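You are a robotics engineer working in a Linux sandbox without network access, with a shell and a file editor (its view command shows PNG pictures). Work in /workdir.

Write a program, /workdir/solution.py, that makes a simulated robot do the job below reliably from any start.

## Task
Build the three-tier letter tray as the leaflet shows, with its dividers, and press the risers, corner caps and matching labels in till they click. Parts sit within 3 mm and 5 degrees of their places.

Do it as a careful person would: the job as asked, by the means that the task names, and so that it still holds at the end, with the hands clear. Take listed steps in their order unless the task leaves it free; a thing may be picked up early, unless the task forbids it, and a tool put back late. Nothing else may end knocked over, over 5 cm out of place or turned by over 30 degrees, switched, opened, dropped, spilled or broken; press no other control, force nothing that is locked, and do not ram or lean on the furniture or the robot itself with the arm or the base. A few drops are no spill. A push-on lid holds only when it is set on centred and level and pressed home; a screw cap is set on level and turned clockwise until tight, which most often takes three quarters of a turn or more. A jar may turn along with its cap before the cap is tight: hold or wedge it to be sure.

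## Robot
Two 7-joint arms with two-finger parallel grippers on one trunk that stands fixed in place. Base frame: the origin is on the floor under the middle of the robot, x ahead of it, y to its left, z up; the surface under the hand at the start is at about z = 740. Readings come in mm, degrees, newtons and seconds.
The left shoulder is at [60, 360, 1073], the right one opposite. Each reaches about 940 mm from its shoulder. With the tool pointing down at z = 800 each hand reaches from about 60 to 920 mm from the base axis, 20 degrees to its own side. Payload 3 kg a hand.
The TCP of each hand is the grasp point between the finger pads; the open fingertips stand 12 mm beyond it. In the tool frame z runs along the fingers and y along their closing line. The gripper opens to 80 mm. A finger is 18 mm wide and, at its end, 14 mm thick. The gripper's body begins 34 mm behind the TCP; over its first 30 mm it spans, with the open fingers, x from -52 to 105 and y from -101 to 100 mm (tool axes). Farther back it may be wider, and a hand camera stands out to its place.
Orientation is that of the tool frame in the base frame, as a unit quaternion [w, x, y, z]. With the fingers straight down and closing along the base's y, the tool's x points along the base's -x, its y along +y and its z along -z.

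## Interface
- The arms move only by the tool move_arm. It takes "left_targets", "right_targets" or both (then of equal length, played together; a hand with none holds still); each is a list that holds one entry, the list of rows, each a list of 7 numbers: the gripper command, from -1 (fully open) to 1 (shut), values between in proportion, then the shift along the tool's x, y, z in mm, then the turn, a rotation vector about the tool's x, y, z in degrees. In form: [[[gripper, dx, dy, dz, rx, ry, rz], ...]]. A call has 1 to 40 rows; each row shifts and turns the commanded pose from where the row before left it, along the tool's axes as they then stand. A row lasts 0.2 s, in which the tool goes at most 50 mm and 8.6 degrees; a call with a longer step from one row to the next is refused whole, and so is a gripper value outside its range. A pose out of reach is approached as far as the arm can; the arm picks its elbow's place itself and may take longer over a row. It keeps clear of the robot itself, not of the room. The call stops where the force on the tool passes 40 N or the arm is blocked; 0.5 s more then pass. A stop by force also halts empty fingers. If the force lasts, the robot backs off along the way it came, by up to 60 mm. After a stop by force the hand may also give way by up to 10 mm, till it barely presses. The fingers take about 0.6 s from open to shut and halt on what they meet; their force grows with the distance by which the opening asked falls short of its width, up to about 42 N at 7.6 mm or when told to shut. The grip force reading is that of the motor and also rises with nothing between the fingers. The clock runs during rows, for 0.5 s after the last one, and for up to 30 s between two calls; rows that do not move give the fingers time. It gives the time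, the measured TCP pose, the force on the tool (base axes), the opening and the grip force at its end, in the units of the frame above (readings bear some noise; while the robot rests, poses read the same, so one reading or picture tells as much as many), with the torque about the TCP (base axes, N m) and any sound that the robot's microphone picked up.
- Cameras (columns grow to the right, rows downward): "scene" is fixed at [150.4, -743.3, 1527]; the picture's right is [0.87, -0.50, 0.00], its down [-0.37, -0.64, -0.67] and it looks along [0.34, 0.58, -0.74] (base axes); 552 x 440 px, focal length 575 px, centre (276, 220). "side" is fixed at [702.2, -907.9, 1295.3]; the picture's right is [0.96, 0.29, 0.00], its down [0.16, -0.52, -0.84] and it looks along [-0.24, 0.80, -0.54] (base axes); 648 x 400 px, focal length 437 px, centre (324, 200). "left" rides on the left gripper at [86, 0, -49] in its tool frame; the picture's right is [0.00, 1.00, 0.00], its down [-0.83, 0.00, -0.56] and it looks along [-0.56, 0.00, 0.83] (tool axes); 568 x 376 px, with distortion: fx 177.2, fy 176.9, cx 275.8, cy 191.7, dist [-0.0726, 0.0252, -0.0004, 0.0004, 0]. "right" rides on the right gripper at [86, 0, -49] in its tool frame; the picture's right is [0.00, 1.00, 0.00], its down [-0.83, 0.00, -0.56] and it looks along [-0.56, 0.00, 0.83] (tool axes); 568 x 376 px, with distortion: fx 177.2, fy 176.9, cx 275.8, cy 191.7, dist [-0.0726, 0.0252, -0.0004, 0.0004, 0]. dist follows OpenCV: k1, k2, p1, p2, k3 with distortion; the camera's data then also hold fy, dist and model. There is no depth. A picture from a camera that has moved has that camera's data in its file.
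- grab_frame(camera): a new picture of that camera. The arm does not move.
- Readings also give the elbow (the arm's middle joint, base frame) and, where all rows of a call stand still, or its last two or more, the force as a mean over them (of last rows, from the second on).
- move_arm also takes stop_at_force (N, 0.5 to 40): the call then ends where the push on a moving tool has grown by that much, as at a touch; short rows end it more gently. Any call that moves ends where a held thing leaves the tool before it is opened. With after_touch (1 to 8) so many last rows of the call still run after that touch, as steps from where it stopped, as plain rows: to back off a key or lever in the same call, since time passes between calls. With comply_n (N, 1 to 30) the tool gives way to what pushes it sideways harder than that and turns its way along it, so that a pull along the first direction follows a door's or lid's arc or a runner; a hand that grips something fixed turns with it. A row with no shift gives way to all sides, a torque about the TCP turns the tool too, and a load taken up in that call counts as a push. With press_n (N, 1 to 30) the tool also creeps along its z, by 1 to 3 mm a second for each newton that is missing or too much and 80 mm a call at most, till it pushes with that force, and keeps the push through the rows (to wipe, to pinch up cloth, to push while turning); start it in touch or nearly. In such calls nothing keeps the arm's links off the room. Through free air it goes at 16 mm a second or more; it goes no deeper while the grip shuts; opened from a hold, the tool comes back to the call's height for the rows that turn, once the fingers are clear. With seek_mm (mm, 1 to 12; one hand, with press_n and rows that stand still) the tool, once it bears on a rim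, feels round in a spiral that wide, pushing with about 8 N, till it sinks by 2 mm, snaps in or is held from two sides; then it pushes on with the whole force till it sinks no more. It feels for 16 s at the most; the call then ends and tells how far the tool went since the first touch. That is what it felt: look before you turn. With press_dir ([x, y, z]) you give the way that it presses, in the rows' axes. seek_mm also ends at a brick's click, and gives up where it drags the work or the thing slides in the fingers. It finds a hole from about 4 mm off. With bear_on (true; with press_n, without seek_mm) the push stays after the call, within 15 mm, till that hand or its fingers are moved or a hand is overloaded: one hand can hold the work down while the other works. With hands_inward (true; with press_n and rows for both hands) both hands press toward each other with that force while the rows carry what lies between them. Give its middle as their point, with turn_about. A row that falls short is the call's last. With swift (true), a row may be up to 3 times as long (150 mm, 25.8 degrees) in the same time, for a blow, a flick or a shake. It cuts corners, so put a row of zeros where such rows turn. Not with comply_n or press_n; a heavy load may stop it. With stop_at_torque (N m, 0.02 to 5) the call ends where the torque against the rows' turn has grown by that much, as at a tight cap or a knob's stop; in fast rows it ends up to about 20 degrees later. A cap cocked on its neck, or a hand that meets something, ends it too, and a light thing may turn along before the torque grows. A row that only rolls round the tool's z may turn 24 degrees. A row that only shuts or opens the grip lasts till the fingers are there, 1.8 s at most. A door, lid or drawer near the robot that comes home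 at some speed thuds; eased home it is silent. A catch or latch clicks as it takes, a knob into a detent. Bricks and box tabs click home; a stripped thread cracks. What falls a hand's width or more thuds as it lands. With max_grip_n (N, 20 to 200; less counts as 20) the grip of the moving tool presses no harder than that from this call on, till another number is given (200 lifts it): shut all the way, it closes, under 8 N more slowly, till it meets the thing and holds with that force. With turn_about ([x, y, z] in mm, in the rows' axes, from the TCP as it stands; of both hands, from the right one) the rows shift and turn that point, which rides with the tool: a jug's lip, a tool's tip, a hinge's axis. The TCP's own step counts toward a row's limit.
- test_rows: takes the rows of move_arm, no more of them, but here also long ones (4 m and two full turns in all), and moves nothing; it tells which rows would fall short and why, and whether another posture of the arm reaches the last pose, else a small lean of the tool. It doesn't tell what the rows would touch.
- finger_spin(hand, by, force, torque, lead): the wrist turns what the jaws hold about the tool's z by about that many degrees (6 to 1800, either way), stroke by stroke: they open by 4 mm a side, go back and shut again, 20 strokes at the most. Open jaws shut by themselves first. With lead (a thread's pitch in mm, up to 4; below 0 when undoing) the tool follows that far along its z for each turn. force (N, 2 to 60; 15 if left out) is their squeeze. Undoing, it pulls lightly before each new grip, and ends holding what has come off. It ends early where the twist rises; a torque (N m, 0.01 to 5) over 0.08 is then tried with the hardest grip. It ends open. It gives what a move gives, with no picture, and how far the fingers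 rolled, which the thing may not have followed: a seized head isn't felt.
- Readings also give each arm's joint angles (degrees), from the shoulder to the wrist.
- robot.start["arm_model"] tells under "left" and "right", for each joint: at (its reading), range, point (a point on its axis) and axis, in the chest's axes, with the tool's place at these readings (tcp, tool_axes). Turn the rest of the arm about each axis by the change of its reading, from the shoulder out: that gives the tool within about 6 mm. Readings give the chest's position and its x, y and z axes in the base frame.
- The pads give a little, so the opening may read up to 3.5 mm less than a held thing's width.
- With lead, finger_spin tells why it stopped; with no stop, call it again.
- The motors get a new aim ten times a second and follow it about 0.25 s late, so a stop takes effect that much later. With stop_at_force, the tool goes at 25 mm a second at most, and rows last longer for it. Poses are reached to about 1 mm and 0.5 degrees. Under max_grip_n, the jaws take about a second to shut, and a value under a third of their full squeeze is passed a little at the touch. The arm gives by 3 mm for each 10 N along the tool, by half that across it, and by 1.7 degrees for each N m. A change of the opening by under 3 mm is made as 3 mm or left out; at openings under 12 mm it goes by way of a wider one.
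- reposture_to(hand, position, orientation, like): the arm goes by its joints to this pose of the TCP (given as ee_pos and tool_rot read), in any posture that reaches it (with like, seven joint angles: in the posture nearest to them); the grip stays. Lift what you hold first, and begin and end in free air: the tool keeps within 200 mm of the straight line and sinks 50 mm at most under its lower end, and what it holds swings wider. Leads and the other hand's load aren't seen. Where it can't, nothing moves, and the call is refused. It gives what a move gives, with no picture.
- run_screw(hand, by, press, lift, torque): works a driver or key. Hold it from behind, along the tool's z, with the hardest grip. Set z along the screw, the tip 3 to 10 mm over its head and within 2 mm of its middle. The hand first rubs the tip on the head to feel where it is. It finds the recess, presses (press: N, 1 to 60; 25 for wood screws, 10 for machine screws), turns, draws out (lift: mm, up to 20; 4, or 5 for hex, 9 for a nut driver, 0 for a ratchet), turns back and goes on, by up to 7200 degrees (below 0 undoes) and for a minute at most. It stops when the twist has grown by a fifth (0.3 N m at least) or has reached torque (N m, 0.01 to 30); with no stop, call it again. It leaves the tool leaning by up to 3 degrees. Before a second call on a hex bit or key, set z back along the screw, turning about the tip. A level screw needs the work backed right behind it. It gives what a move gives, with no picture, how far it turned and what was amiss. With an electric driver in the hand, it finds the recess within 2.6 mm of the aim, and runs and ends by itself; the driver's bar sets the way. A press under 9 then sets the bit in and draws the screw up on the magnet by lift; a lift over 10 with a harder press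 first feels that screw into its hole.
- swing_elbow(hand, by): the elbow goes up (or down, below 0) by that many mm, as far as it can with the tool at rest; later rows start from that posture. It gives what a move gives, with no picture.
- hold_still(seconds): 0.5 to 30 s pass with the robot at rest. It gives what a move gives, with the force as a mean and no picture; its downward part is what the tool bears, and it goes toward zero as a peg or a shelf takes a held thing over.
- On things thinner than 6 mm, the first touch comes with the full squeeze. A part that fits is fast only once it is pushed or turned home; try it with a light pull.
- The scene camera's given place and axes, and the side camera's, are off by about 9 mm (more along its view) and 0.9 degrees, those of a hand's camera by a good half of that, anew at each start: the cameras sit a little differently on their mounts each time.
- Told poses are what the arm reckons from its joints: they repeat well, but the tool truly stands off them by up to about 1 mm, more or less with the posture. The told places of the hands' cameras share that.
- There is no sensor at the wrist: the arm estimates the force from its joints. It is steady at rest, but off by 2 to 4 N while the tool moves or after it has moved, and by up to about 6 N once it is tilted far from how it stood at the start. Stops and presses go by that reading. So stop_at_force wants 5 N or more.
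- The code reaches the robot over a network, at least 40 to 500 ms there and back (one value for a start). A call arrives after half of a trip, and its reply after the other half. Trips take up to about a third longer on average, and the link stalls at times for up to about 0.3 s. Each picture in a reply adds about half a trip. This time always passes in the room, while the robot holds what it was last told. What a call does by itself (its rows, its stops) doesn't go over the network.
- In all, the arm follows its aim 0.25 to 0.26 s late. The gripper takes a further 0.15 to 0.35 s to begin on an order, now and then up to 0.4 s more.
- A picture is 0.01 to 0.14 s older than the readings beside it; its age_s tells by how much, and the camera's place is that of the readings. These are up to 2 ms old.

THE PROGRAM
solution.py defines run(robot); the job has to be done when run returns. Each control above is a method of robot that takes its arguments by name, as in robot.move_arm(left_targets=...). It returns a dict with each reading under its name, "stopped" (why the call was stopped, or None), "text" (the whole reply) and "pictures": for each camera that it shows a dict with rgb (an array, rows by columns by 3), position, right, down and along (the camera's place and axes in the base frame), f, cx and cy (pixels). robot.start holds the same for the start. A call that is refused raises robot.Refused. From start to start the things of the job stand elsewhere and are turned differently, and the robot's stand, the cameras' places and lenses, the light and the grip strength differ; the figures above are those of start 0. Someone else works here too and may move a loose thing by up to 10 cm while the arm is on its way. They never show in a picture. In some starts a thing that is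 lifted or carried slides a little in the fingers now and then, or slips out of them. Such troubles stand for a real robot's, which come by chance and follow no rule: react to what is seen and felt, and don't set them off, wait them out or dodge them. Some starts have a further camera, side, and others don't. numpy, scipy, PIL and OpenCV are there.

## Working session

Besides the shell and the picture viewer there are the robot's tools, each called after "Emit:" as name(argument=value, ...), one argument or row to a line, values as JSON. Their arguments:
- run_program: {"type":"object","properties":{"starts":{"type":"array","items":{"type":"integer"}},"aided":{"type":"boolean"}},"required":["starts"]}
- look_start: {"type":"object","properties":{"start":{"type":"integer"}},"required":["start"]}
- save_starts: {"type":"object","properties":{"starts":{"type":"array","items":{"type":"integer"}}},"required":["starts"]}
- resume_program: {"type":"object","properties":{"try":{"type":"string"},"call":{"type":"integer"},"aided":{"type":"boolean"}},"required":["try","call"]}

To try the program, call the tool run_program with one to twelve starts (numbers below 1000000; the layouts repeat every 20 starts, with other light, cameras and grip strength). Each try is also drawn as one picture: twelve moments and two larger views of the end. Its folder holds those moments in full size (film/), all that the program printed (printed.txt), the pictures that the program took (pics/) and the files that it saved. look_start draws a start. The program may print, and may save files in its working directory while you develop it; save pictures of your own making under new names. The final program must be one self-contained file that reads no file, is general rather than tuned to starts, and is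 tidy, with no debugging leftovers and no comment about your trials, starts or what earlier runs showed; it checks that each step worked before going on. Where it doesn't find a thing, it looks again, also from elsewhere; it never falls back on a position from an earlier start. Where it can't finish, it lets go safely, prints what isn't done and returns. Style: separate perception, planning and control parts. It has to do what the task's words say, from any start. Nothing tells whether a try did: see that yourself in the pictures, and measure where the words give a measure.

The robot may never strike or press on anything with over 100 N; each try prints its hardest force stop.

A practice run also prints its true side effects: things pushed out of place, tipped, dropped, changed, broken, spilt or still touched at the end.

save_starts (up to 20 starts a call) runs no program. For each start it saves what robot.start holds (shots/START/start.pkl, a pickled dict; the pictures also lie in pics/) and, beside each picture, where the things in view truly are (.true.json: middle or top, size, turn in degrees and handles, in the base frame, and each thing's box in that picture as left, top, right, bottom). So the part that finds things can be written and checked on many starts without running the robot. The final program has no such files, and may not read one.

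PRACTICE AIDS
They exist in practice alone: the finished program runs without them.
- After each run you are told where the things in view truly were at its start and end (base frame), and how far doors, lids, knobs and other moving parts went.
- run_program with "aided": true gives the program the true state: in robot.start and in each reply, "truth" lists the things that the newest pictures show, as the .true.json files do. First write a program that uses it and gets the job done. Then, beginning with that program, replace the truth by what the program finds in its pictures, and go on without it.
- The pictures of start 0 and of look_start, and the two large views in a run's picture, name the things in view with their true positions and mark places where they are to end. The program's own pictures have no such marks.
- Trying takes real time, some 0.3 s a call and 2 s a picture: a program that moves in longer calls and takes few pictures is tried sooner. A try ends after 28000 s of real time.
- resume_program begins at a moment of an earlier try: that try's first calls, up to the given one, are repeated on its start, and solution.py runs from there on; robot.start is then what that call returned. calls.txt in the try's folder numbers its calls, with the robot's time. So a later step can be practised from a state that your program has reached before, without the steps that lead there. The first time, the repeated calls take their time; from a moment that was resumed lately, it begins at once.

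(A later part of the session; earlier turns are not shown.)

```bash
cd /workdir && cat src/20_vision.py
```

```text
# ====================================================================== perception

NOMINAL_MOUNT = np.array([[0, -0.8268, -0.5625, 86.0], [1, 0, 0, 0], [0, -0.5625, 0.8268, -48.3], [0, 0, 0, 1]])
DIRECTIONS = np.radians(np.arange(8) * 22.5)
COARSE, FINE = (8, 6, 4, 3, 2, 1.5, 1.5), (3, 2, 1.5, 1.5)


class View:
    """One picture of a hand's camera. mount is where that camera really sits on the tool."""

    def __init__(self, picture, opening, mount=NOMINAL_MOUNT, offset=(0, 0, 0)):
        told = np.eye(4)
        told[:3, :3] = Rotation.from_matrix(np.c_[picture["right"], picture["down"], picture["along"]]).as_matrix()
        told[:3, 3] = np.array(picture["position"]) - offset
        self.tool = told @ inv(NOMINAL_MOUNT)
        self.mount, self.fingers = mount, fingers(round(opening, 1))
        self.image = np.asarray(picture["rgb"], np.float32)
        self.focal = np.array([picture["f"], picture.get("fy", picture["f"])])
        self.centre = np.array([picture["cx"], picture["cy"]]) - 0.5
        self.lens = np.array(picture.get("dist", np.zeros(5)), float)

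    @property
    def camera(self):
        return self.tool @ self.mount

    def project(self, points):
        local = apply(inv(self.camera), points)
        depth = np.maximum(local[..., 2], 0.3 * norm(local[..., :2]) + 1e-6)
        x, y = local[..., 0] / depth, local[..., 1] / depth
        k1, k2, p1, p2, k3 = self.lens
        r2 = x * x + y * y
        scale = 1 + r2 * (k1 + r2 * (k2 + r2 * k3))
        return np.stack([x * scale + 2 * p1 * x * y + p2 * (r2 + 2 * x * x),
                         y * scale + p1 * (r2 + 2 * y * y) + 2 * p2 * x * y], -1) * self.focal + self.centre

    def on_level(self, pixels, z):
        """Where the rays of these pixels meet the height z."""
        if not len(pixels):
            return np.zeros((0, 3))
        flat = cv2.undistortPoints(((pixels - self.centre) / self.focal)[:, None], np.eye(3), self.lens)[:, 0]
        rays = np.c_[flat, np.ones(len(flat))] @ self.camera[:3, :3].T
        return self.camera[:3, 3] + rays * (z - self.camera[2, 3]) / np.minimum(rays[:, 2:], -1e-3)

    def sample(self, pixels):
        pixels = pixels.astype(np.float32)
        return cv2.remap(self.image, pixels[..., 0], pixels[..., 1], cv2.INTER_CUBIC, None, cv2.BORDER_REPLICATE)

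    def colours(self, points):
        return self.sample(self.project(points)[None])[0]

    def sees(self, points, blockers=(), hand_margin=0.7):
        """Which points lie in the picture, behind neither the hand nor the (shape, pose, margin) given."""
        pixels, eye = self.project(points), self.camera[:3, 3]
        seen = ((pixels > 3) & (pixels < np.array(self.image.shape[1::-1]) - 4)).all(1)
        for shape, where, margin in [(PALM, self.tool, hand_margin), (self.fingers, self.tool, hand_margin), *blockers]:
            if seen.any():
                back = inv(where)
                seen[seen] = ~shape.hides(apply(back, eye), apply(back, points[seen]), margin)
        return seen

    def edginess(self):
        """For each of eight directions, how clearly an edge runs that way through each pixel (0 to 255)."""
        smooth = cv2.GaussianBlur(self.image, (0, 0), 0.6)
        dx, dy = (cv2.Sobel(smooth, -1, *order, scale=1 / 8) for order in ((1, 0), (0, 1)))
        xx, xy, yy = (dx * dx).sum(2), (dx * dy).sum(2), (dy * dy).sum(2)
        total = xx + yy + max(36.0, 12 * float(np.median(xx + yy)))
        return np.array([np.clip(255 * ((yy - xx) * np.cos(2 * a) - 2 * xy * np.sin(2 * a)) / total, 0, 255)
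                         for a in DIRECTIONS], np.uint8)

    def edge_grid(self, xs, ys, z):
        """The edginess of a level grid of points, by the direction that an edge has on the table."""
        pixels = self.project(np.stack(np.meshgrid(xs, ys, [z], indexing="ij"), -1)[:, :, 0])
        along_x, along_y = np.gradient(pixels, axis=(0, 1))
        size = np.array(self.image.shape[1::-1])
        inside = ((pixels > 1) & (pixels < size - 2)).all(-1)
        if not inside.any():
            return np.zeros((8, *inside.shape), np.uint8)
        blur = np.ones([1 + 2 * int(np.percentile(norm(along_x[inside]), 80) / 2)] * 2, np.uint8)
        edginess = np.array([cv2.dilate(channel, blur) for channel in self.edginess])
        column, row = np.moveaxis(np.clip(np.rint(pixels), 0, size - 1).astype(int), -1, 0)
        return np.array([edginess[direction_of(np.cos(a) * along_x + np.sin(a) * along_y), row, column] * inside
                         for a in DIRECTIONS])


def direction_of(vectors):
    return np.rint(np.arctan2(vectors[..., 1], vectors[..., 0]) / DIRECTIONS[1]).astype(int) % 8


class Match:
    """Model edges compared with a picture: how far across each lies the picture's nearest edge."""

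    def __init__(self, view, edges, reach):
        self.point = edges.point
        self.pixel = view.project(edges.point)
        slope = np.stack([view.project(edges.point + 0.05 * axis) - self.pixel for axis in np.eye(3)], -1) / 0.05
        along = np.einsum("nij,nj->ni", slope, edges.tangent)
        length = norm(along) + 1e-9
        self.normal = np.c_[along[:, 1], -along[:, 0]] / length[:, None]
        self.slope = np.einsum("ni,nij->nj", self.normal, slope)
        twin_gap = np.abs((self.slope * edges.twin).sum(1))
        blurred = np.where(norm(edges.twin) > 0, np.clip((twin_gap - 1.5) / 2.5, 0.2, 1) ** 2, 1)
        self.share = edges.weight * np.minimum(length, 1.5)
        self.offset, self.contrast = self._search(view, np.sign((self.slope * edges.dark).sum(1)), reach)
        self.weight = self.share * self.contrast ** 2 / (self.contrast ** 2 + 15 ** 2) * (blurred if reach < 3.5 else 1)

    def _search(self, view, dark_side, reach):
        if not len(self.point):
            return np.zeros(0), np.zeros(0)
        steps = np.arange(-reach - 1.0, reach + 1.01, 0.5)
        line = self.pixel[:, None] + steps[:, None] * self.normal[:, None]
        sideways = self.normal[:, None, ::-1] * (-1, 1)
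        profile = sum(view.sample(line + k * sideways) for k in (-0.8, 0, 0.8)) / 3
        change = profile[:, 2:] - profile[:, :-2]
        strength, steps = norm(change), steps[1:-1]
        middle = strength[:, 1:-1]
        peak = (middle >= strength[:, 2:]) & (middle > strength[:, :-2])
        peak &= change[:, 1:-1].sum(2) * dark_side[:, None] <= 0
        merit = peak * np.sqrt(middle) * np.exp(-(steps[1:-1] / reach) ** 2)
        best, rows = merit.argmax(1) + 1, np.arange(len(merit))
        before, at, after = (strength[rows, best + k] for k in (-1, 0, 1))
        offset = steps[best] + 0.25 * (before - after) / np.minimum(before - 2 * at + after, -1e-6)
        found = merit.max(1) > 0
        return offset * found, at * found

    def jacobian(self, frame):
        """Pixels per mm and per degree of the model's motion, along and about the axes of frame."""
        slope = self.slope @ frame[:3, :3]
        return np.c_[slope, np.radians(np.cross(apply(inv(frame), self.point), slope))]

    @property
    def agreeing(self):
        return (self.share * (np.abs(self.offset) < 0.7) * np.clip(self.contrast / 8 - 0.5, 0, 1)).sum()


def solve_robustly(jacobian, offset, weight, reach, drift, spread):
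    """The step that best explains the offsets, given how far each unknown has drifted and may spread."""
    step, prior = np.zeros(len(spread)), 1 / np.asarray(spread, float) ** 2
    for _ in range(6):
        trust = weight / (1 + ((offset - jacobian @ step) / (0.3 * reach)) ** 2) / 0.5 ** 2
        information = jacobian.T @ (jacobian * trust[:, None]) + np.diag(prior)
        step = np.linalg.solve(information, jacobian.T @ (trust * offset) - prior * drift)
    return step, np.linalg.inv(information)


def visible_edges(view, group, others):
    """The edges of the (shape, pose) pairs in group that neither they nor the others hide."""
    eye = view.camera[:3, 3]
    edges = Edges.join([shape.edges_from(apply(inv(where), eye)).moved(where) for shape, where in group])
    blockers = [(s, p, -0.3) for s, p in group] + [(s, p, 1.2) for s, p in others]
    return edges.only(view.sees(edges.point, blockers))


def match_group(view, group, others, reach):
    return Match(view, visible_edges(view, group, others), reach)


def match_pads(view, reach):
    return Match(view, view.fingers.edges.moved(view.tool), reach)


class Fit:
    """The pose at which a rigid group of shapes best agrees with some views.

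    members are (shape, pose in the group); spread is how far the guess may be off, along and
    about its own axes. score is the share of the visible edges that the pictures confirm.
    """

    def __init__(self, members, guess, views, spread, reaches=FINE, others=()):
        self.pose = guess
        for reach in reaches:
            group = [(shape, self.pose @ local) for shape, local in members]
            matches = [match_group(view, group, others, reach) for view in views]
            step, covariance = solve_robustly(
                np.vstack([m.jacobian(self.pose) for m in matches]),
                np.concatenate([m.offset for m in matches]), np.concatenate([m.weight for m in matches]),
                reach, untwist(inv(guess) @ self.pose), spread)
            self.pose = self.pose @ twist(step)
        self.matches = matches
        self.support = sum(m.agreeing for m in matches)
        self.score = self.support / max(sum(m.share.sum() for m in matches), 1.0)
        self.merit = self.score * self.support / (self.support + 20)
        self.error = np.sqrt(np.diag(covariance))


def sweep(templates, guess, reach, turn, cell, count):
    """Slide and turn level edges over the table; give the poses at which the pictures show them best.

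    templates are (edges as they lie at guess, the views to look in).
    """
    steps = np.ceil(np.broadcast_to(reach, 2) / cell).astype(int)
    radius = max(norm(edges.point[:, :2] - guess[:2, 3]).max(initial=cell) for edges, _ in templates)
    yaws = np.linspace(-turn, turn, 1 + 2 * int(np.ceil(np.radians(turn) * radius / cell)))
    scores = np.zeros((len(yaws), *(2 * steps + 1)), np.float32)
    for edges, views in templates:
        heights = np.rint(edges.point[:, 2] / (3 * cell))
        for height in np.unique(heights):
            layer = edges.only(heights == height)
            turned = [layer.moved(nudged(guess, [0, 0, 0, 0, 0, yaw]) @ inv(guess)) for yaw in yaws]
            cells = np.rint((np.array([t.point[:, :2] for t in turned]) - guess[:2, 3]) / cell).astype(int)
            low, high = cells.min((0, 1)), cells.max((0, 1))
            xs, ys = (guess[k, 3] + cell * np.arange(low[k] - steps[k], high[k] + steps[k] + 1) for k in (0, 1))
            grid = np.max([view.edge_grid(xs, ys, layer.point[:, 2].mean()) for view in views], axis=0)
            windows = np.lib.stride_tricks.sliding_window_view(grid, scores.shape[1:], axis=(1, 2))
            for score, t, (i, j) in zip(scores, turned, np.moveaxis(cells - low, 2, 1)):
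                score += np.einsum("n,nij->ij", layer.weight.astype(np.float32), windows[direction_of(t.tangent), i, j])
    return [nudged(guess, [*((peak[1:] - steps) * cell), 0, 0, 0, yaws[peak[0]]])
            for peak in highest_peaks(scores, count)]


def best_shifts(sightings, reach, cell, count=1):
    """The shifts at which the pictures show some edges best.

    sightings are (view, edges, frame); shifts and their reach go along the axes of each frame.
    """
    axes = [cell * np.arange(-np.ceil(r / cell), np.ceil(r / cell) + 1) for r in reach]
    shifts = np.stack(np.meshgrid(*axes, indexing="ij"), -1)
    scores = np.zeros(shifts.shape[:3])
    for view, edges, frame in sightings:
        edginess = np.array([cv2.blur(cv2.dilate(channel, np.ones((3, 3))), (3, 3)) for channel in view.edginess])
        directions = direction_of(view.project(edges.point + 0.1 * edges.tangent) - view.project(edges.point))
        for point, direction, weight in zip(edges.point, directions, edges.weight):
            pixels = np.rint(view.project(point + shifts @ frame[:3, :3].T)).astype(int)
            column, row = np.moveaxis(np.clip(pixels, 0, np.array(edginess.shape[:0:-1]) - 1), -1, 0)
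            scores += weight * edginess[direction, row, column]
    return shifts[tuple(highest_peaks(scores, count).T)]


def highest_peaks(scores, count):
    peaks = np.argwhere(scores == maximum_filter(scores, 5, mode="nearest"))
    return peaks[np.argsort(-scores[tuple(peaks.T)])[:count]]


def level_edges(edges, most):
    """At most so many of the edges that run level."""
    level = np.flatnonzero(np.abs(edges.tangent[:, 2]) < 0.2 * norm(edges.tangent))
    return edges.only(level[::1 + len(level) // most])


def locate(members, guess, views, reach, turn, spread, others=()):
    """The best fit of a group that stands within reach mm and turn degrees of the guess."""
    group = [(shape, guess @ local) for shape, local in members]
    templates = [(level_edges(visible_edges(view, group, others), 200), [view]) for view in views]
    distance = min(norm(view.camera[:3, 3] - e.point).min(initial=400) for (e, _), view in zip(templates, views))
    cell = max(distance / 130, reach / 12)
    guesses = sweep(templates, guess, reach, turn, cell, 4) + [guess]
    return max((Fit(members, g, views, spread, FINE, others) for g in guesses), key=lambda fit: fit.merit)


def find_mount(views):
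    """Where a camera roughly sits on its tool, from how its finger pads show."""
    pads = [(v, v.fingers.edges.only(slice(None, None, 3)).moved(v.tool), v.tool) for v in views]
    shift = best_shifts(pads, (21, 18, 21), 1.5)[0]
    for view in views:
        view.mount = shifted(view.mount, -shift)
    return calibrate(views, [])


def calibrate(views, sightings):
    """Where a camera sits on its tool, from its own finger pads and from trays seen from several sides.

    sightings are (tray, its views). The trays' poses are refined along with the camera's.
    """
    guesses = [tray.pose for tray, _ in sightings]
    told = [view.tool for view in views]
    correction = views[0].mount @ inv(NOMINAL_MOUNT)
    count = 6 * (1 + len(sightings) + len(views))
    spread = np.r_[[5, 5, 5, 1, 1, 1], [20, 20, 3, 0.1, 0.1, 5] * len(sightings), ([0.3] * 3 + [0.06] * 3) * len(views)]
    for reach in (5, 4, 3, 2, 2, 1.5, 1.5, 1.5):
        blocks = []
        for view in views:
            match = match_pads(view, min(reach, 3))
            blocks.append((match, {0: -match.jacobian(view.tool)}))
        for index, (tray, tray_views) in enumerate(sightings):
            for view in tray_views:
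                match = match_group(view, [(tray.shape, tray.pose)], (), reach)
                moved = -match.jacobian(view.tool)
                blocks.append((match, {0: moved, 1 + index: match.jacobian(tray.pose),
                                       1 + len(sightings) + views.index(view): moved}))
        rows = []
        for match, columns in blocks:
            rows.append(np.zeros((len(match.offset), count)))
            for index, block in columns.items():
                rows[-1][:, 6 * index:6 * index + 6] = block
        drift = np.concatenate([untwist(correction)]
                               + [untwist(inv(g) @ tray.pose) for g, (tray, _) in zip(guesses, sightings)]
                               + [untwist(inv(t) @ view.tool) for t, view in zip(told, views)])
        step, _ = solve_robustly(np.vstack(rows), np.concatenate([m.offset for m, _ in blocks]),
                                 np.concatenate([m.weight for m, _ in blocks]), reach, drift, spread)
        steps = [twist(s) for s in step.reshape(-1, 6)]
        correction = steps[0] @ correction
        for (tray, _), move in zip(sightings, steps[1:]):
            tray.pose = tray.pose @ move
        for view, move in zip(views, steps[1 + len(sightings):]):
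            view.tool, view.mount = view.tool @ move, correction @ NOMINAL_MOUNT
    pads = [match_pads(view, 1.5) for view in views]
    return correction @ NOMINAL_MOUNT, sum(m.agreeing for m in pads) / sum(m.share.sum() for m in pads)
```

```bash
cd /workdir && cat src/30_scene.py
```

```text
COLOURS = ("teal", "orange", "cream")
TABLE_MIDDLE, TABLE_REACH = (520.0, 0.0), (250.0, 600.0)
STANDING = (5, 5, 0.7, 0.15, 0.15, 2)      # how far the guess for a thing that stands level may be off
SELF = np.eye(4)


class Scene:
    """What is known of the things on the table."""

    def __init__(self):
        self.things = []

    def add(self, name, shape, local, parent=None):
        self.things.append(Thing(name, shape, local, parent))
        return self.things[-1]

    def all(self, name):
        return [thing for thing in self.things if thing.name.endswith(name)]

    def __getitem__(self, name):
        return self.all(name)[0]

    def family(self, thing):
        """A thing with all that stands in it."""
        return [thing] + [t for child in self.things if child.parent is thing for t in self.family(child)]

    def members(self, thing):
        return [(t.shape, inv(thing.pose) @ t.pose) for t in self.family(thing)]

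    def apart_from(self, *things):
        return [(t.shape, t.pose) for t in self.things if t not in things]


def best_views(views, shape, where, count):
    """The views that show most of a shape from closest by."""
    points = apply(where, shape.skin[::1 + len(shape.skin) // 40])
    merits = [view.sees(points).mean() ** 2 / norm(view.camera[:3, 3] - points.mean(0)) for view in views]
    return [views[i] for i in np.argsort(merits)[::-1][:count] if merits[i] > 0]


def colour_at(views, points):
    return np.median(np.vstack([view.colours(points) for view in views]), axis=0)


def warmth(rgb):
    """How much redder than blue a colour is, on a log scale that brightness does not change."""
    return np.log((np.maximum(rgb[..., 0], 0) + 8) / (np.maximum(rgb[..., 2], 0) + 8))


def colour_name(rgb):
    return "teal" if rgb[0] < 0.75 * rgb[1] else "orange" if warmth(rgb) > 0.8 else "cream"


def search_table(shape, z, turn, views, count):
    """Fits of a shape that stands anywhere on the table, each with its views, best first and no two alike."""
    guess = pose((*TABLE_MIDDLE, z))
    top = shape.edges.only(shape.edges.point[:, 2] > -1)
    found = []
    for place in sweep([(level_edges(top.moved(guess), 150), views)], guess, TABLE_REACH, turn, 5.0, count):
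        near = best_views(views, shape, place, 3)
        if near:
            found.append((locate([(shape, SELF)], place, near, 10, 4, (5, 5, 1.5, 0.15, 0.15, 2)), near))
    found.sort(key=lambda entry: -entry[0].merit)
    return [(fit, near) for i, (fit, near) in enumerate(found)
            if fit.score > 0.5 and all(norm(fit.pose[:2, 3] - f.pose[:2, 3]) > 170 for f, _ in found[:i])]


def find_trays(scene, views):
    for fit, near in search_table(TRAY, TABLE_Z, 180, views, 10):
        floor = apply(fit.pose, [(x, y, TRAY_FLOOR) for x in (-40, 0, 40) for y in (-60, 0, 60)])
        colour = colour_name(colour_at(near, floor))
        if not scene.all(colour + " tray"):
            place = levelled(fit.pose, TABLE_Z + TEAL_FEET * (colour == "teal"))
            scene.add(colour + " tray", RIBBED_TRAY if colour == "cream" else TRAY, place)


def find_racks(scene, views):
    for fit, near in search_table(RACK, TABLE_Z + RACK_SIZE[2], 90, views, 8):
        place = levelled(fit.pose, TABLE_Z + RACK_SIZE[2])
        known = scene.all("tray") + scene.all("rack")
        if len(scene.all("rack")) < 2 and all(norm(t.pose[:2, 3] - place[:2, 3]) > 120 for t in known):
            scene.add("rack", RACK, place)


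def agreement(views, group, others=()):
    """The share of a group's visible edges that the views confirm."""
    matches = [match_group(view, group, others, 2) for view in views]
    return sum(m.agreeing for m in matches) / max(sum(m.share.sum() for m in matches), 5.0)


def find_rack_contents(scene, rack, views):
    """Tell which way round a rack stands, and which of its seats hold a riser, a divider or a label."""
    near = best_views(views, RACK, rack.pose, 4)

    def seats(row):
        return ([("riser", RISER, pose((x, row, 0))) for x in RACK_HOLES[:4]]
                + [("divider", DIVIDER, pose((RACK_DIVIDER, -row, -RACK_DEPTH)))]
                + [("label", LABEL, pose((x, -row, -RACK_DEPTH))) for x in RACK_LABELS])

    if len(scene.family(rack)) == 1:
        ways = itertools.product((rack.pose, rack.pose @ pose(yaw=180)), (-RACK_ROW, RACK_ROW))
        rack.pose, rack.row = max(ways, key=lambda way: agreement(
            near, [(shape, way[0] @ seat) for _, shape, seat in seats(way[1])], [(RACK, way[0])]))
    for name, shape, seat in seats(rack.row):
        where = rack.pose @ seat
        close = best_views(near, shape, where, 2)
        if (all(norm(t.local[:3, 3] - seat[:3, 3]) > 10 for t in scene.family(rack)[1:])
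                and agreement(close, [(shape, where)], [(RACK, rack.pose)]) > 0.35):
            if shape is LABEL:
                top = apply(where, [(x, 0, LABEL_SIZE[2]) for x in range(-20, 21, 5)])
                name = colour_name(colour_at(close, top)) + " label"
            scene.add(name, shape, seat, rack)


def find_leaflet(scene, views):
    middle = np.mean([rack.pose[:2, 3] for rack in scene.all("rack")], axis=0)
    guess = pose((middle[0] + 260, middle[1], TABLE_Z)) @ twist([0, 0, 0, 0, LEAFLET_LEAN, 0])
    near = best_views(views, LEAFLET, guess, 6)
    low = LEAFLET.edges.point[:, 2] < 2
    sides = LEAFLET.edges.only(np.flatnonzero(~low)[::3])
    fits = [Fit([(LEAFLET, SELF)], place @ pose(shift), near, (10, 10, 1, 0.1, 1, 2), COARSE)
            for place in sweep([(LEAFLET.edges.only(low).moved(guess), near)], guess, (110, 240), 35, 4.0, 6)
            for shift in best_shifts([(view, sides.moved(place), place) for view in near], (0, 200, 0), 3.0, 2)]
    best = max(fits, key=lambda fit: fit.merit)
    if best.score > 0.6:
        scene.add("leaflet", LEAFLET, best.pose)


def masked_mean(values, mask, radii, cell):
    """The mean of the unmasked values in a ring about each cell, and the share of the ring that is unmasked."""
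    reach = int(radii[1] / cell)
    distance = cell * np.hypot(*np.mgrid[-reach:reach + 1, -reach:reach + 1])
    ring = ((distance >= radii[0]) & (distance <= radii[1])).astype(np.float32)
    share, total = (cv2.filter2D(a.astype(np.float32), -1, ring / ring.sum()) for a in (mask, values * mask))
    return total / np.maximum(share, 1e-3), share


def brown_spots(views, blockers, middle, reach, count, cell=2.0):
    """Places that the views show as a small spot of warmer colour than what is around it, clearest first."""
    xs, ys = (np.arange(m - r, m + r + 1, cell) for m, r in zip(middle, np.broadcast_to(reach, 2)))
    grid = np.stack(np.meshgrid(xs, ys, [TABLE_Z + 19], indexing="ij"), -1)[:, :, 0]
    total, weight = np.zeros(grid.shape[:2]), np.full(grid.shape[:2], 0.02)
    for view in views:
        eye = view.camera[:3, 3]
        distance = norm(grid - eye)
        seen = distance < 480
        behind = grid + (grid - eye) * 19 / (eye[2] - grid[..., 2:])
        seen[seen] = view.sees(behind[seen], blockers, hand_margin=3)
        warm = np.minimum(warmth(view.sample(view.project(grid))), 1.2)
        inner, inner_share = masked_mean(warm, seen, (0, 6.5), cell)
        outer, outer_share = masked_mean(warm, seen, (14, 20), cell)
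        trust = (inner_share > 0.7) * (outer_share > 0.3) * (250 / distance) ** 4
        total += trust * (inner - outer)
        weight += trust
    contrast = total / weight
    peaks = highest_peaks(contrast * (contrast == maximum_filter(contrast, int(16 / cell))), count)
    return [(grid[tuple(peak)], contrast[tuple(peak)]) for peak in peaks]


def refit(scene, thing, views, reach=8.0, turn=3.0):
    """Fit a tray or a rack with all that stands in it. If it is there, what it stands on moves along with it."""
    family = scene.family(thing)
    members = [(t.shape, inv(thing.pose) @ t.pose) for t in family]
    fit = locate(members, thing.pose, views, reach, turn, STANDING, scene.apart_from(*family))
    if fit.score > 0.5:
        thing.root.pose = levelled(fit.pose, thing.pose[2, 3]) @ inv(thing.pose) @ thing.root.pose
    return fit


def calibrate_on(scene, views):
    """Refine a camera's mount from the trays and racks that several of its views show."""
    things = scene.all("tray") + scene.all("rack")
    heights = [thing.pose[2, 3] for thing in things]
    sightings = [(thing, [view for view in views if norm(view.camera[:3, 3] - thing.pose[:3, 3]) < 450
                          and view.sees(apply(thing.pose, thing.shape.skin[::20])).mean() > 0.6]) for thing in things]
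    mount, score = calibrate(views, [sighting for sighting in sightings if len(sighting[1]) > 1])
    for thing, z in zip(things, heights):
        thing.pose = levelled(thing.pose, z)
    return mount, score


def refit_held(scene, part, view):
    """Where a part sits in the fingers. The pads leave it free to slide and to turn between them."""
    members, others = [(part.shape, part.local)], scene.apart_from(part)
    spread = (1.0, 0.2, 1.0, 0.5, 1.0, 0.2)
    best = Fit(members, view.tool, [view], spread, FINE, others)
    to_beat = 1.1 * best.merit
    for turn in (0, -8, 8, -16, 16, -26, 26):
        slid = raised(view.tool, -9) @ twist([0, 0, 0, 0, turn, 0])
        edges = visible_edges(view, [(part.shape, slid @ part.local)], ())
        edges = edges.only(slice(None, None, 1 + len(edges.point) // 80))
        for shift in best_shifts([(view, edges, view.tool)], (9, 0, 14), 1.0, 1 if turn else 3):
            fit = Fit(members, shifted(slid, view.tool[:3, :3] @ shift), [view], (2, 0.2, 2, 1, 3, 0.3), FINE, others)
            if fit.merit > to_beat:
                best, to_beat = fit, fit.merit
    if best.score > 0.5:
        part.local = inv(view.tool) @ best.pose @ part.local
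    return best


class BrownPatch:
    """The part of a picture round a cap, split into what is brown and what is not."""

    ZOOM, HALF = 3, 36
    HULLS = [np.vstack([Edges.ring((0, 0, z), r, step=r / 4).point for z, r in profile])
             for profile in ([(0, 8.7), (7, 8.7), (9.2, 7.5), (10.4, 5.7)], [(0, 3.5), (2 - PIN, 3.5), (-PIN, 2.6)])]

    def __init__(self, view, near, others):
        self.view, self.corner = view, view.project(near) - self.HALF
        steps = np.arange(2 * self.HALF * self.ZOOM) / self.ZOOM
        pixels = self.corner + np.stack(np.meshgrid(steps, steps), -1)
        colours = cv2.GaussianBlur(view.sample(pixels), (0, 0), 1.5)
        coarse = pixels[1::self.ZOOM, 1::self.ZOOM]
        at_cap, beyond = (view.on_level(coarse.reshape(-1, 2), z) for z in (near[2], near[2] - 12))
        open_to_view = (view.sees(at_cap, [(s, p, 0.5) for s, p in others]) & (norm(at_cap - near) < 24)
                        & view.sees(beyond, [(s, p, 1.5) for s, p in others if s not in (RACK, RISER, LEAFLET)]))
        self.valid = np.kron(open_to_view.reshape(coarse.shape[:2]), np.ones((self.ZOOM, self.ZOOM), bool))
        warm = warmth(colours)
        plain, brown = np.percentile(warm[self.valid], (35, 95)) if self.valid.any() else (0, 0)
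        self.brown = self.valid & (warm > plain + max(0.25, 0.6 * (brown - plain)))

    def overlap(self, where):
        """How many cells are both brown and covered by a cap at this pose, and how many are either."""
        drawn = np.zeros(self.brown.shape, np.uint8)
        for hull in self.HULLS:
            pixels = (self.view.project(apply(where, hull)) - self.corner) * self.ZOOM
            cv2.fillConvexPoly(drawn, cv2.convexHull(np.rint(16 * pixels).astype(np.int32)), 1, shift=4)
        drawn = (drawn > 0) & self.valid
        return np.count_nonzero(drawn & self.brown), np.count_nonzero(drawn | self.brown)


CAP_RESTS = (0, 53, 90, 180)            # on its pin, on pin and rim, on its side, on its head


def fit_cap(views, near, floor, others):
    """How a loose cap near this point rests, from its outline in the views: how well it fits, and its pose."""
    patches = [BrownPatch(view, np.r_[near[:2], floor + 10], others) for view in views]

    def placed(values, tilt):
        where = resting(CAP, values[:2], floor, 6 * values[2], tilt)
        return shifted(where, (*-5 * where[:2, 2], 0))

    def misfit(values, tilt):
        where = placed(values, tilt)
        both, either = np.sum([patch.overlap(where) for patch in patches], axis=0)
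        return 1 - both / max(either, 500)

    middles = [p.view.on_level(p.corner + np.argwhere(p.brown)[:, ::-1] / p.ZOOM, floor + 10) for p in patches]
    middle = np.median(np.vstack(middles + [[np.r_[near[:2], 0]]]), axis=0)[:2]
    results = []
    for tilt in CAP_RESTS:
        starts = [np.r_[middle, turn / 6] for turn in (range(0, 360, 20) if tilt % 180 else [0])]
        for start in sorted(starts, key=lambda values: misfit(values, tilt))[:3]:
            found = minimize(misfit, start, (tilt,), "Nelder-Mead", options=dict(
                initial_simplex=start + np.r_[np.zeros((1, 3)), 2 * np.eye(3)], xatol=0.1, fatol=0.002))
            results.append((1 - found.fun, placed(found.x * (1, 1, tilt % 180 > 0), tilt)))
    return max(results, key=lambda result: result[0])


def find_caps(scene, views, middle=TABLE_MIDDLE, reach=(280, 560)):
    """Add the caps that are not known yet."""
    blockers = [(t.shape, t.pose, 2.0) for t in scene.things if t.shape not in (RACK, RISER, CAP)]
    for spot, contrast in brown_spots(views, blockers, middle, reach, 6):
        if contrast > 0.35 and len(scene.all("cap")) < 4 and all(
                norm(cap.pose[:2, 3] - spot[:2]) > 15 for cap in scene.all("cap")):
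            scene.add("cap", CAP, pose((*spot[:2], TABLE_Z + PIN)))
            for rack in scene.all("rack"):
                for x in RACK_HOLES:
                    if norm(apply(rack.pose, (x, rack.row, 0))[:2] - spot[:2]) < 7:
                        scene.things[-1].attach(rack, pose((x, rack.row, 0)))
```

```bash
cd /workdir && cat src/40_planning.py src/50_control.py
```

```text
# ======================================================================== planning

SIDES = {"left": 1, "right": -1}
WRIST_RANGE = 150.0
ROOMY = 15.0                # a gap beyond this is as good as any


def shoulder(side):
    return np.array([60.0, 360.0 * SIDES[side], 1073.0])


def wrist_middle(side, xyz):
    """The yaw of a tool at this point when the wrist is in the middle of its range."""
    x, y, _ = xyz - shoulder(side)
    return np.degrees(np.arctan2(y, x)) - 45.0 * SIDES[side]


def wrist_turn(side, tool):
    return wrap(tool_angles(tool)[0] - wrist_middle(side, tool[:3, 3]))


def strain(side, tool):
    """How awkward a pose is for an arm: 0 if easy, infinite if out of its range."""
    reach = norm((apply(tool, (0, 0, -210)) - shoulder(side))[:2])
    turn = abs(wrist_turn(side, tool))
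    if turn > WRIST_RANGE or not 230 < reach < 780:
        return np.inf
    return max(0, turn - 100) / 40 + max(0, reach - 520) / 100 + max(0, 330 - reach) / 50


def between(side, start, end, step, turn=8.0):
    """Poses from start to end, no more than a step apart, with the wrist going the way that it can."""
    a, b = (np.r_[t[:3, 3], wrist_middle(side, t[:3, 3]) + wrist_turn(side, t), tool_angles(t)[1:]]
            for t in (start, end))
    count = int(np.ceil(max(norm(b[:3] - a[:3]) / step, np.abs(b[3:] - a[3:]).sum() / turn, 1e-6)))
    return [tool_pose(c[:3], *c[3:]) for c in np.linspace(a, b, count + 1)[1:]]


def viewpoint(eye, yaw=0.0, pitch=0.0):
    """The tool's pose that puts its camera at eye."""
    tool = tool_pose((0, 0, 0), yaw, pitch)
    return shifted(tool, eye - (tool @ NOMINAL_MOUNT)[:3, 3])


def at_height(tool, z):
    return raised(tool, z - tool[2, 3])


class Obstacles:
    """All that a hand must keep clear of."""

    def __init__(self, placed_shapes):
        self.points = np.vstack([apply(where, shape.skin) for shape, where in placed_shapes] + [[0, 0, 0]])

    def gap(self, shape, where, beside=False):
        """How far a shape is from the obstacles; with beside, only from those that reach up to it."""
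        bottom = apply(where, shape.skin)[:, 2].min()
        local = apply(inv(where), self.points[self.points[:, 2] > bottom - 1.5] if beside else self.points)
        near = ((local > shape.low - ROOMY - 5) & (local < shape.high + ROOMY + 5)).all(1)
        above_table = ROOMY if beside and bottom > TABLE_Z + 1.5 else bottom - TABLE_Z
        return min(shape.distance(local[near]), above_table)

    def hand_gap(self, side, tool, opening):
        """The least gap of the fingers, the hand and the wrist, up to ROOMY."""
        toward = apply(inv(tool), shoulder(side))
        wrist = tool @ pose(yaw=np.degrees(np.arctan2(toward[1], toward[0])))
        gap = ROOMY
        for shape, where, margin in ((HAND, tool, 2), (fingers(round(opening)), tool, 0), (WRIST, wrist, 2)):
            if gap > 0:
                gap = min(gap, self.gap(shape, where, beside=not margin) - margin)
        return gap

    def cost(self, side, tool, opening):
        """What speaks against bringing a hand straight down to this pose; infinite if it cannot be done."""
        cost, gap = strain(side, tool), ROOMY
        for height in (0, 15, 40, 80):
            if np.isfinite(cost) and gap > 1:
                gap = min(gap, self.hand_gap(side, raised(tool, height), opening))
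        return cost + 20 / gap - 20 / ROOMY if gap > 1 else np.inf

    def route(self, side, start, end, opening, load=None):
        """Stops that lead up from start, across as low as is safe, and down to end. load is (shape, in the tool)."""
        def clear(tool):
            carried = load is None or self.gap(load[0], tool @ load[1]) >= ROOMY - 3
            return carried and self.hand_gap(side, tool, opening) >= ROOMY - 5

        middle = between(side, start, end, 1e6, 1e6 if np.allclose(start, end) else 4.0)
        middle = middle[len(middle) // 2].copy()
        middle[:3, 3] = (min(start[0, 3], end[0, 3], 400.0), (start[1, 3] + end[1, 3]) / 2, 0)
        for z in np.arange(max(start[2, 3], end[2, 3], TABLE_Z + 75), 1130, 15):
            for corners in ([start, end], [start, middle, end]):
                stops = [at_height(corner, z) for corner in corners]
                poses = stops[:1] + [p for a, b in zip(stops, stops[1:]) for p in between(side, a, b, 20.0)]
                if all(clear(p) for p in poses[::-1]):
                    return stops + [end]
        raise Trouble(f"no free way for the {side} arm")


# How each part is held: the opening to come in with, the opening read while it is held, and how
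# far over the part's origin the fingertips stay.
Grip = collections.namedtuple("Grip", "opening width tip")
GRIPS = {RISER: Grip(28, 13.1, 19.0), CAP: Grip(28, 16.7, 2.5), LABEL: Grip(18, 4.1, 13.0),
         DIVIDER: Grip(18, 2.3, 24.0), TRAY: Grip(20, 2.0, 6.0), RIBBED_TRAY: Grip(20, 2.0, 6.0)}
ALL_ROUND = range(0, 360, 15)
SYMMETRY = {RISER: ALL_ROUND, CAP: ALL_ROUND, LABEL: (0, 180), DIVIDER: (0, 180), TRAY: (0,), RIBBED_TRAY: (0,)}
Plan = collections.namedtuple("Plan", "cost side grasp seat")


def tool_over(point, floor, yaw, pitch):
    """A tool straight above this point, with its fingertips down to the height floor."""
    lowest = FINGER_TIP * np.cos(np.radians(pitch)) + PAD_X * abs(np.sin(np.radians(pitch)))
    return tool_pose((*point[:2], floor + lowest), yaw, pitch)


def grasps(part):
    """The poses at which the fingers could close on a part as it stands, each with what speaks against it."""
    where, floor = part.pose, part.pose[2, 3] + GRIPS[part.shape].tip
    if part.shape in (TRAY, RIBBED_TRAY):
        for x, turn in itertools.product((-WALL_X, WALL_X), (-90, 90)):
            point = apply(where, (x, -12 * np.sign(turn), 0))
            yield tool_over(point, floor, yaw_of(where) + turn, 0), max(0, point[0] - 500) / 100
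    else:
        for turn, pitch in itertools.product(SYMMETRY[part.shape], (0, -12, 12, -24, 24)):
            yield tool_over(where[:3, 3], floor, yaw_of(where) + turn, pitch), abs(pitch) / 8


def best_seating(obstacles, side, shape, held, seat, known=None):
    """The best way for a hand to bring what it holds into a seat: its cost, and the part's pose there."""
    known = {} if known is None else known
    best = (np.inf, None)
    for turn in SYMMETRY[shape]:
        where = seat @ pose(yaw=turn)
        tool = where @ inv(held)
        key = (side, *np.round(tool[:3].ravel(), 1))
        if key not in known:
            known[key] = strain(side, tool)
            if known[key] < best[0]:
                known[key] = obstacles.cost(side, tool, GRIPS[shape].width + 8)
            else:
                del known[key]
                continue
        if known[key] < best[0]:
            best = (known[key], where)
    return best


def plan_transfer(scene, part, seat, sides=tuple(SIDES)):
    """The best arm and grasp for taking a part to a seat, or None."""
    obstacles = Obstacles(scene.apart_from(*scene.family(part)))
    options = sorted(((penalty + strain(side, tool), penalty, side, tool)
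                      for tool, penalty in grasps(part) for side in sides), key=lambda option: option[0])
    best, known = Plan(np.inf, None, None, None), {}
    for least, penalty, side, tool in options:
        if least >= best.cost:
            break
        cost = penalty + obstacles.cost(side, tool, GRIPS[part.shape].opening)
        if cost < best.cost:
            more, where = best_seating(obstacles, side, part.shape, inv(tool) @ part.pose, seat, known)
            if cost + more < best.cost:
                best = Plan(cost + more, side, tool, where)
    return best if best.side else None


# ========================================================================= control

GIVE = 0.3                  # mm that the arm gives for each newton


class Arm:
    """One arm with its gripper and camera. Every move is reckoned from where the tool was last measured."""

    def __init__(self, robot, side):
        self.robot, self.side = robot, side
        self._read(robot.start)
        self.asked_opening = self.opening
        self.mount = NOMINAL_MOUNT
        self.camera_offset = robot.start["pictures"][side]["position"] - (self.tool @ NOMINAL_MOUNT)[:3, 3]

    @property
    def pose(self):
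        """What the hand holds has the arm for its parent."""
        return self.tool

    def _read(self, reply):
        w, x, y, z = reply[self.side + "_tool_rot"]
        self.tool = pose(reply[self.side + "_ee_pos"])
        self.tool[:3, :3] = Rotation.from_quat([x, y, z, w]).as_matrix()
        self.force = np.array(reply[self.side + "_force"])
        self.opening = reply[self.side + "_opening"]
        self.heard = reply.get("heard") or ""

    def _play(self, poses, **options):
        """Send the poses as rows; give why they were cut short, if they were."""
        command = float(np.clip(1 - self.asked_opening / 40, -1, 1))
        rows = [[command, *map(float, untwist(inv(a) @ b))] for a, b in zip([self.tool] + poses, poses)]
        for first in range(0, len(rows), 40):
            reply = self.robot.move_arm(**{self.side + "_targets": [rows[first:first + 40]]}, **options)
            self._read(reply)
            if reply["stopped"] or "out of reach" in reply["text"]:
                return reply["stopped"] or "out of reach"
        return None

    def move(self, *stops, step=45.0, **options):
        """Go through free air."""
        stops = [self.tool, *stops]
        poses = [p for a, b in zip(stops, stops[1:]) for p in between(self.side, a, b, step)]
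        stopped = self._play(poses + poses[-1:], **options)
        if stopped:
            raise Trouble(f"the {self.side} arm was stopped: {stopped}")

    def settle_at(self, goal, tolerance=0.25):
        """Come down to a pose in small steps, each of which makes up for what the last one fell short."""
        self.move(raised(goal, 4), step=5.0, stop_at_force=10)
        for height in (2.5, 1.5, 0.7, 0, 0, 0):
            self.move(raised(goal, height))
            if height < 1 and norm(difference(goal, self.tool)[:2]) < tolerance:
                break

    def touch(self, depth, force=5.0):
        """Creep down by at most depth; give whether something stopped the tool."""
        poses = between(self.side, self.tool, raised(self.tool, -depth), 1.0)
        return bool(self._play(poses, stop_at_force=force))

    def press(self, force, **options):
        """Push straight down and ease off again; give whether a click was heard."""
        self._play([self.tool] * 10, press_n=force, press_dir=list(-self.tool[2, :3]), **options)
        clicked = bool(self.heard)
        self.ease_off()
        return clicked

    def ease_off(self):
        self._play([raised(self.tool, 0.9 * GIVE * max(self.force[2], 0))] * 2)

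    def grip(self, opening):
        self.asked_opening = opening
        self._play([self.tool])

    def look(self):
        picture = self.robot.grab_frame(camera=self.side)["pictures"][self.side]
        return View(picture, self.opening, self.mount, self.camera_offset)
```

```bash
cd /workdir && cat src/60_job.py dev/hook.py
```

```text
# ============================================================================= job

# Where a camera looks from: x, y (to the arm's own side), z, the tool's yaw (likewise) and the opening.
SURVEY = [(470, 450, 1060, 0, 80), (430, 230, 1060, 0, 30), (490, 90, 1050, -90, 80),
          (540, 190, 990, 0, 50), (350, 190, 990, 0, 80)]
# How far each part goes down from first touching its seat, and how hard it is pressed home.
SINKS = {RISER: PIN, CAP: PIN, LABEL: POCKET_TOP - POCKET_FLOOR, DIVIDER: TRAY_HEIGHT - TRAY_FLOOR,
         TRAY: RISER_TOP - RISER_BODY, RIBBED_TRAY: RISER_TOP - RISER_BODY}
PRESSES = {RISER: 25, CAP: 25, LABEL: 25}
# Where to try next, along the tool's x and y, when a part lands beside its hole.
PECKS = [(0, 0), (0, 0), (0.8, 0), (-0.8, 0), (0, 0.7), (0, -0.7), (1.5, 0), (-1.5, 0),
         (0.8, 0.8), (-0.8, -0.8), (0.8, -0.8), (-0.8, 0.8)]


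class Job:
    def __init__(self, robot):
        self.arms = {side: Arm(robot, side) for side in SIDES}
        self.scene = Scene()

    def travel(self, arm, goal, load=None):
        obstacles = Obstacles(self.scene.apart_from(*(self.scene.family(load) if load else ())))
        carried = load and (load.shape, load.local)
        arm.move(*obstacles.route(arm.side, arm.tool, goal, max(arm.opening, arm.asked_opening), carried))

    def park(self, arm):
        rest = tool_pose((330, 500 * SIDES[arm.side], 1060))
        if norm(rest[:3, 3] - arm.tool[:3, 3]) > 20:
            arm.move(at_height(arm.tool, max(1040, arm.tool[2, 3])), rest)

    def survey(self):
        views = {side: [] for side in SIDES}
        for arm in self.arms.values():
            self.park(arm)
        for side, arm in self.arms.items():
            for x, y, z, yaw, arm.asked_opening in SURVEY:
                eye = viewpoint((x, y * SIDES[side], z), yaw * SIDES[side], 20)
                arm.move(eye)
                arm.move(eye)
                views[side].append(arm.look())
            self.park(arm)
            arm.mount, _ = find_mount(views[side])
        everywhere = views["left"] + views["right"]
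        for _ in range(2):
            if len(self.scene.all("tray") + self.scene.all("rack")) < 5:
                find_trays(self.scene, everywhere)
                find_racks(self.scene, everywhere)
                for side, arm in self.arms.items():
                    arm.mount, _ = calibrate_on(self.scene, views[side])
        for rack in self.scene.all("rack"):
            find_rack_contents(self.scene, rack, everywhere)
        find_leaflet(self.scene, everywhere)
        find_caps(self.scene, everywhere)
        return views

    def use(self, side):
        for arm in self.arms.values():
            if arm.side != side:
                self.park(arm)
        return self.arms[side]

    def overlook(self, arm, point, load=None):
        """Two views of the table round a point."""
        views = []
        for dx, z in ((-40, 1060), (30, 1020)):
            self.travel(arm, viewpoint((np.clip(point[0] + dx, 330, 540), point[1], z), 0, 20), load)
            arm.move(arm.tool)
            views.append(arm.look())
        return views

    def search(self, arm, thing, load=None):
        """Find a tray or rack again that is no longer where it was."""
        views = self.overlook(arm, thing.pose[:3, 3], load)
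        last = thing.pose
        edges = level_edges(thing.shape.edges.moved(last), 150)
        for place in sweep([(edges, views)], last, 130, 60, 4.0, 4):
            thing.root.pose = place @ inv(thing.pose) @ thing.root.pose
            if refit(self.scene, thing, views).score > 0.5:
                return
        thing.root.pose = last @ inv(thing.pose) @ thing.root.pose
        raise Trouble(f"the {thing.name} is not to be found")

    def confirm(self, arm, part):
        """Look at a part from just over its grasp, and bring its pose up to date."""
        view = arm.look()
        if part.shape is CAP and part.parent is None:
            others = self.scene.apart_from(part)
            score, where = fit_cap([view], part.pose[:3, 3], TABLE_Z, others)
            part.pose = where
        else:
            stand = part.parent or part
            if refit(self.scene, stand, [view]).score < 0.5:
                self.search(arm, stand)

    def take(self, part, seat):
        """Pick a part up so that it can go into the seat; give the arm that holds it."""
        grip = GRIPS[part.shape]
        for _ in range(4):
            plan = plan_transfer(self.scene, part, seat)
            if plan is None:
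                raise Trouble(f"no way to take the {part.name}")
            arm, planned_for = self.use(plan.side), part.pose
            arm.asked_opening = grip.opening
            self.travel(arm, raised(plan.grasp, 60 if part.name.endswith("tray") else 25))
            self.confirm(arm, part)
            if norm(difference(part.pose, planned_for)) < 4 and norm(arm.tool[:2, 3] - plan.grasp[:2, 3]) < 4:
                break
        else:
            raise Trouble(f"the {part.name} does not stay put")
        grasp = part.pose @ inv(planned_for) @ plan.grasp
        arm.settle_at(grasp, 0.5)
        arm.grip(0)
        if abs(arm.opening - grip.width) > 1.5:
            raise Trouble(f"missed the {part.name}")
        part.attach(arm)
        if not part.name.endswith("tray"):
            part.local = shifted(part.local, (0, -part.local[1, 3], 0))
        arm.move(raised(arm.tool, 12), step=4.0)
        return arm

    def insert(self, arm, part, tray, seat):
        """Bring the held part into a seat of a tray, and let go of it."""
        sink = SINKS[part.shape]
        obstacles = Obstacles(self.scene.apart_from(part))
        _, where = best_seating(obstacles, arm.side, part.shape, part.local, tray.pose @ seat)
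        seat = inv(tray.pose) @ where

        def tool_at(height):
            return raised(tray.pose @ seat, height) @ inv(part.local)

        self.travel(arm, tool_at(sink + 12), part)
        for peck in PECKS:
            view = arm.look()
            refit_held(self.scene, part, view)
            if refit(self.scene, tray, [view]).score < 0.5:
                self.search(arm, tray, part)
                self.travel(arm, tool_at(sink + 12), part)
                continue
            aside = pose(yaw=tool_angles(arm.tool)[0])[:3, :2] @ peck
            arm.settle_at(shifted(tool_at(sink + 1), aside))
            arm.touch(sink + 5)
            if (part.pose - tray.pose @ seat)[2, 3] < 3.5:
                break
            arm.move(tool_at(sink + 12))
        else:
            raise Trouble(f"the {part.name} does not find its seat")
        if part.shape in PRESSES and not arm.press(PRESSES[part.shape]):
            print("no click")
        part.attach(tray, seat)
        arm.grip(GRIPS[part.shape].width + 8)
        arm.move(raised(arm.tool, 30), step=8.0)

    def fit_in(self, parts, tray, seat):
        plans = [(plan.cost + norm(part.pose[:3, 3] - (tray.pose @ seat)[:3, 3]) / 500, i) for i, part in enumerate(parts)
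                 for plan in [plan_transfer(self.scene, part, tray.pose @ seat)] if plan]
        if not plans:
            raise Trouble(f"no way to take a {parts[0].name}")
        part = parts[min(plans)[1]]
        self.insert(self.take(part, tray.pose @ seat), part, tray, seat)

    def loose(self, name):
        return [part for part in self.scene.all(name) if part.root is not self.scene["teal tray"]]

    def build(self):
        below = None
        for colour in COLOURS:
            tray = self.scene[colour + " tray"]
            if below:
                self.fit_in([tray], below, pose((0, 0, TRAY_HEIGHT + RISER_BODY)))
            self.fit_in(self.loose(colour + " label"), tray, pose((0, POCKET_Y, POCKET_FLOOR)))
            for corner in CORNERS:
                self.fit_in(self.loose("cap" if colour == "cream" else "riser"), tray, pose((*corner, TRAY_HEIGHT)))
            below = tray
        for y in SLOT_YS:
            self.fit_in(self.loose("divider"), below, pose((0, y, TRAY_FLOOR)))


def run(robot):
    job = Job(robot)
    try:
        job.survey()
        job.build()
    except Trouble as trouble:
        print("not finished:", trouble)
    for arm in job.arms.values():
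        job.park(arm)


import pickle, time, sys
np.set_printoptions(precision=2, suppress=True, linewidth=200)
LOG, JOB = [], []
def dump_scene(scene):
    return [(t.name, t.pose, scene.things.index(t.parent) if isinstance(t.parent, Thing) else None, getattr(t, 'row', None)) for t in scene.things]
def say(*a): print(f'[{CALLS[0]}]', *a)
CALLS = [0]
class Counted:
    def __init__(s, r): s.r = r; s.start = r.start; s.Refused = r.Refused; s.last = None
    def __getattr__(s, n):
        f = getattr(s.r, n)
        def g(**k):
            CALLS[0] += 1; rep = f(**k); s.last = rep
            if n != 'grab_frame':
                extra = [l for l in rep['text'].split('\n') if l and not l.startswith(('stops so', 'left_', 'right_', 'time_s', 'chest', 'left joints', 'right joints', 'truth'))]
                if extra and not (k.get('stop_at_force') == 5.0 and len(extra) == 1 and 'stopped' in extra[0]): say('  #', str(extra)[:300])
            return rep
        return g
def _saving_look(self):
    rep = self.robot.grab_frame(camera=self.side); picture = rep["pictures"][self.side]
    view = View(picture, self.opening, self.mount, self.camera_offset)
    view.raw = dict(pic=picture, open=self.opening, mount=self.mount, offset=self.camera_offset, side=self.side, call=CALLS[0], scene=dump_scene(JOB[0].scene), truth=rep.get('truth'), by=sys._getframe(1).f_code.co_name)
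    pickle.dump(view.raw, open(f'v{CALLS[0]:04d}.pkl', 'wb'))
    return view
Arm.look = _saving_look
_init = Job.__init__
def _init2(self, robot): JOB[:] = [self]; _init(self, Counted(robot))
Job.__init__ = _init2
_refit = refit
def refit(scene, thing, views, *a, **k):
    p = thing.pose; f = _refit(scene, thing, views, *a, **k); say('  refit', thing.name, difference(f.pose, p), f'{f.score:.2f} {f.support:.0f}'); return f
_refit_held = refit_held
def refit_held(scene, part, view):
    p = part.local; f = _refit_held(scene, part, view); say('  held', part.name, difference(part.local, p), f'{f.score:.2f} {f.support:.0f}'); return f
_fit_cap = fit_cap
def fit_cap(views, near, *a):
    r = _fit_cap(views, near, *a); say('  cap', round(r[0], 2), r[1][:3, 3], r[1][:3, 2]); return r
_take = Job.take
def _take2(self, part, *a, **k):
    p = part.pose; arm = _take(self, part, *a, **k); say('TOOK', part.name, p[:3, 3], arm.side, tool_angles(arm.tool).round(), 'open', arm.opening, 'cpu', round(time.process_time())); return arm
Job.take = _take2
CUR = {}
_insert = Job.insert
def _insert2(self, arm, part, tray, seat, *a, **k):
    CUR.update(part=part, tray=tray, seat=seat); return _insert(self, arm, part, tray, seat, *a, **k)
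Job.insert = _insert2
def off(arm):
    d = CUR['part'].pose[:3, 3] - (CUR['tray'].pose @ CUR['seat'])[:3, 3]
    return pose(yaw=tool_angles(arm.tool)[0])[:3, :3].T @ d
_touch = Arm.touch
def _touch2(self, *a, **k):
    b = off(self); r = _touch(self, *a, **k); say('  touch', b, '->', off(self), 'F', self.force, tool_angles(self.tool).round(), r); return r
Arm.touch = _touch2
_press = Arm.press
def _press2(self, *a, **k):
    r = _press(self, *a, **k); say('  press', r, off(self), 'F', self.force); self.look(); return r
Arm.press = _press2
```

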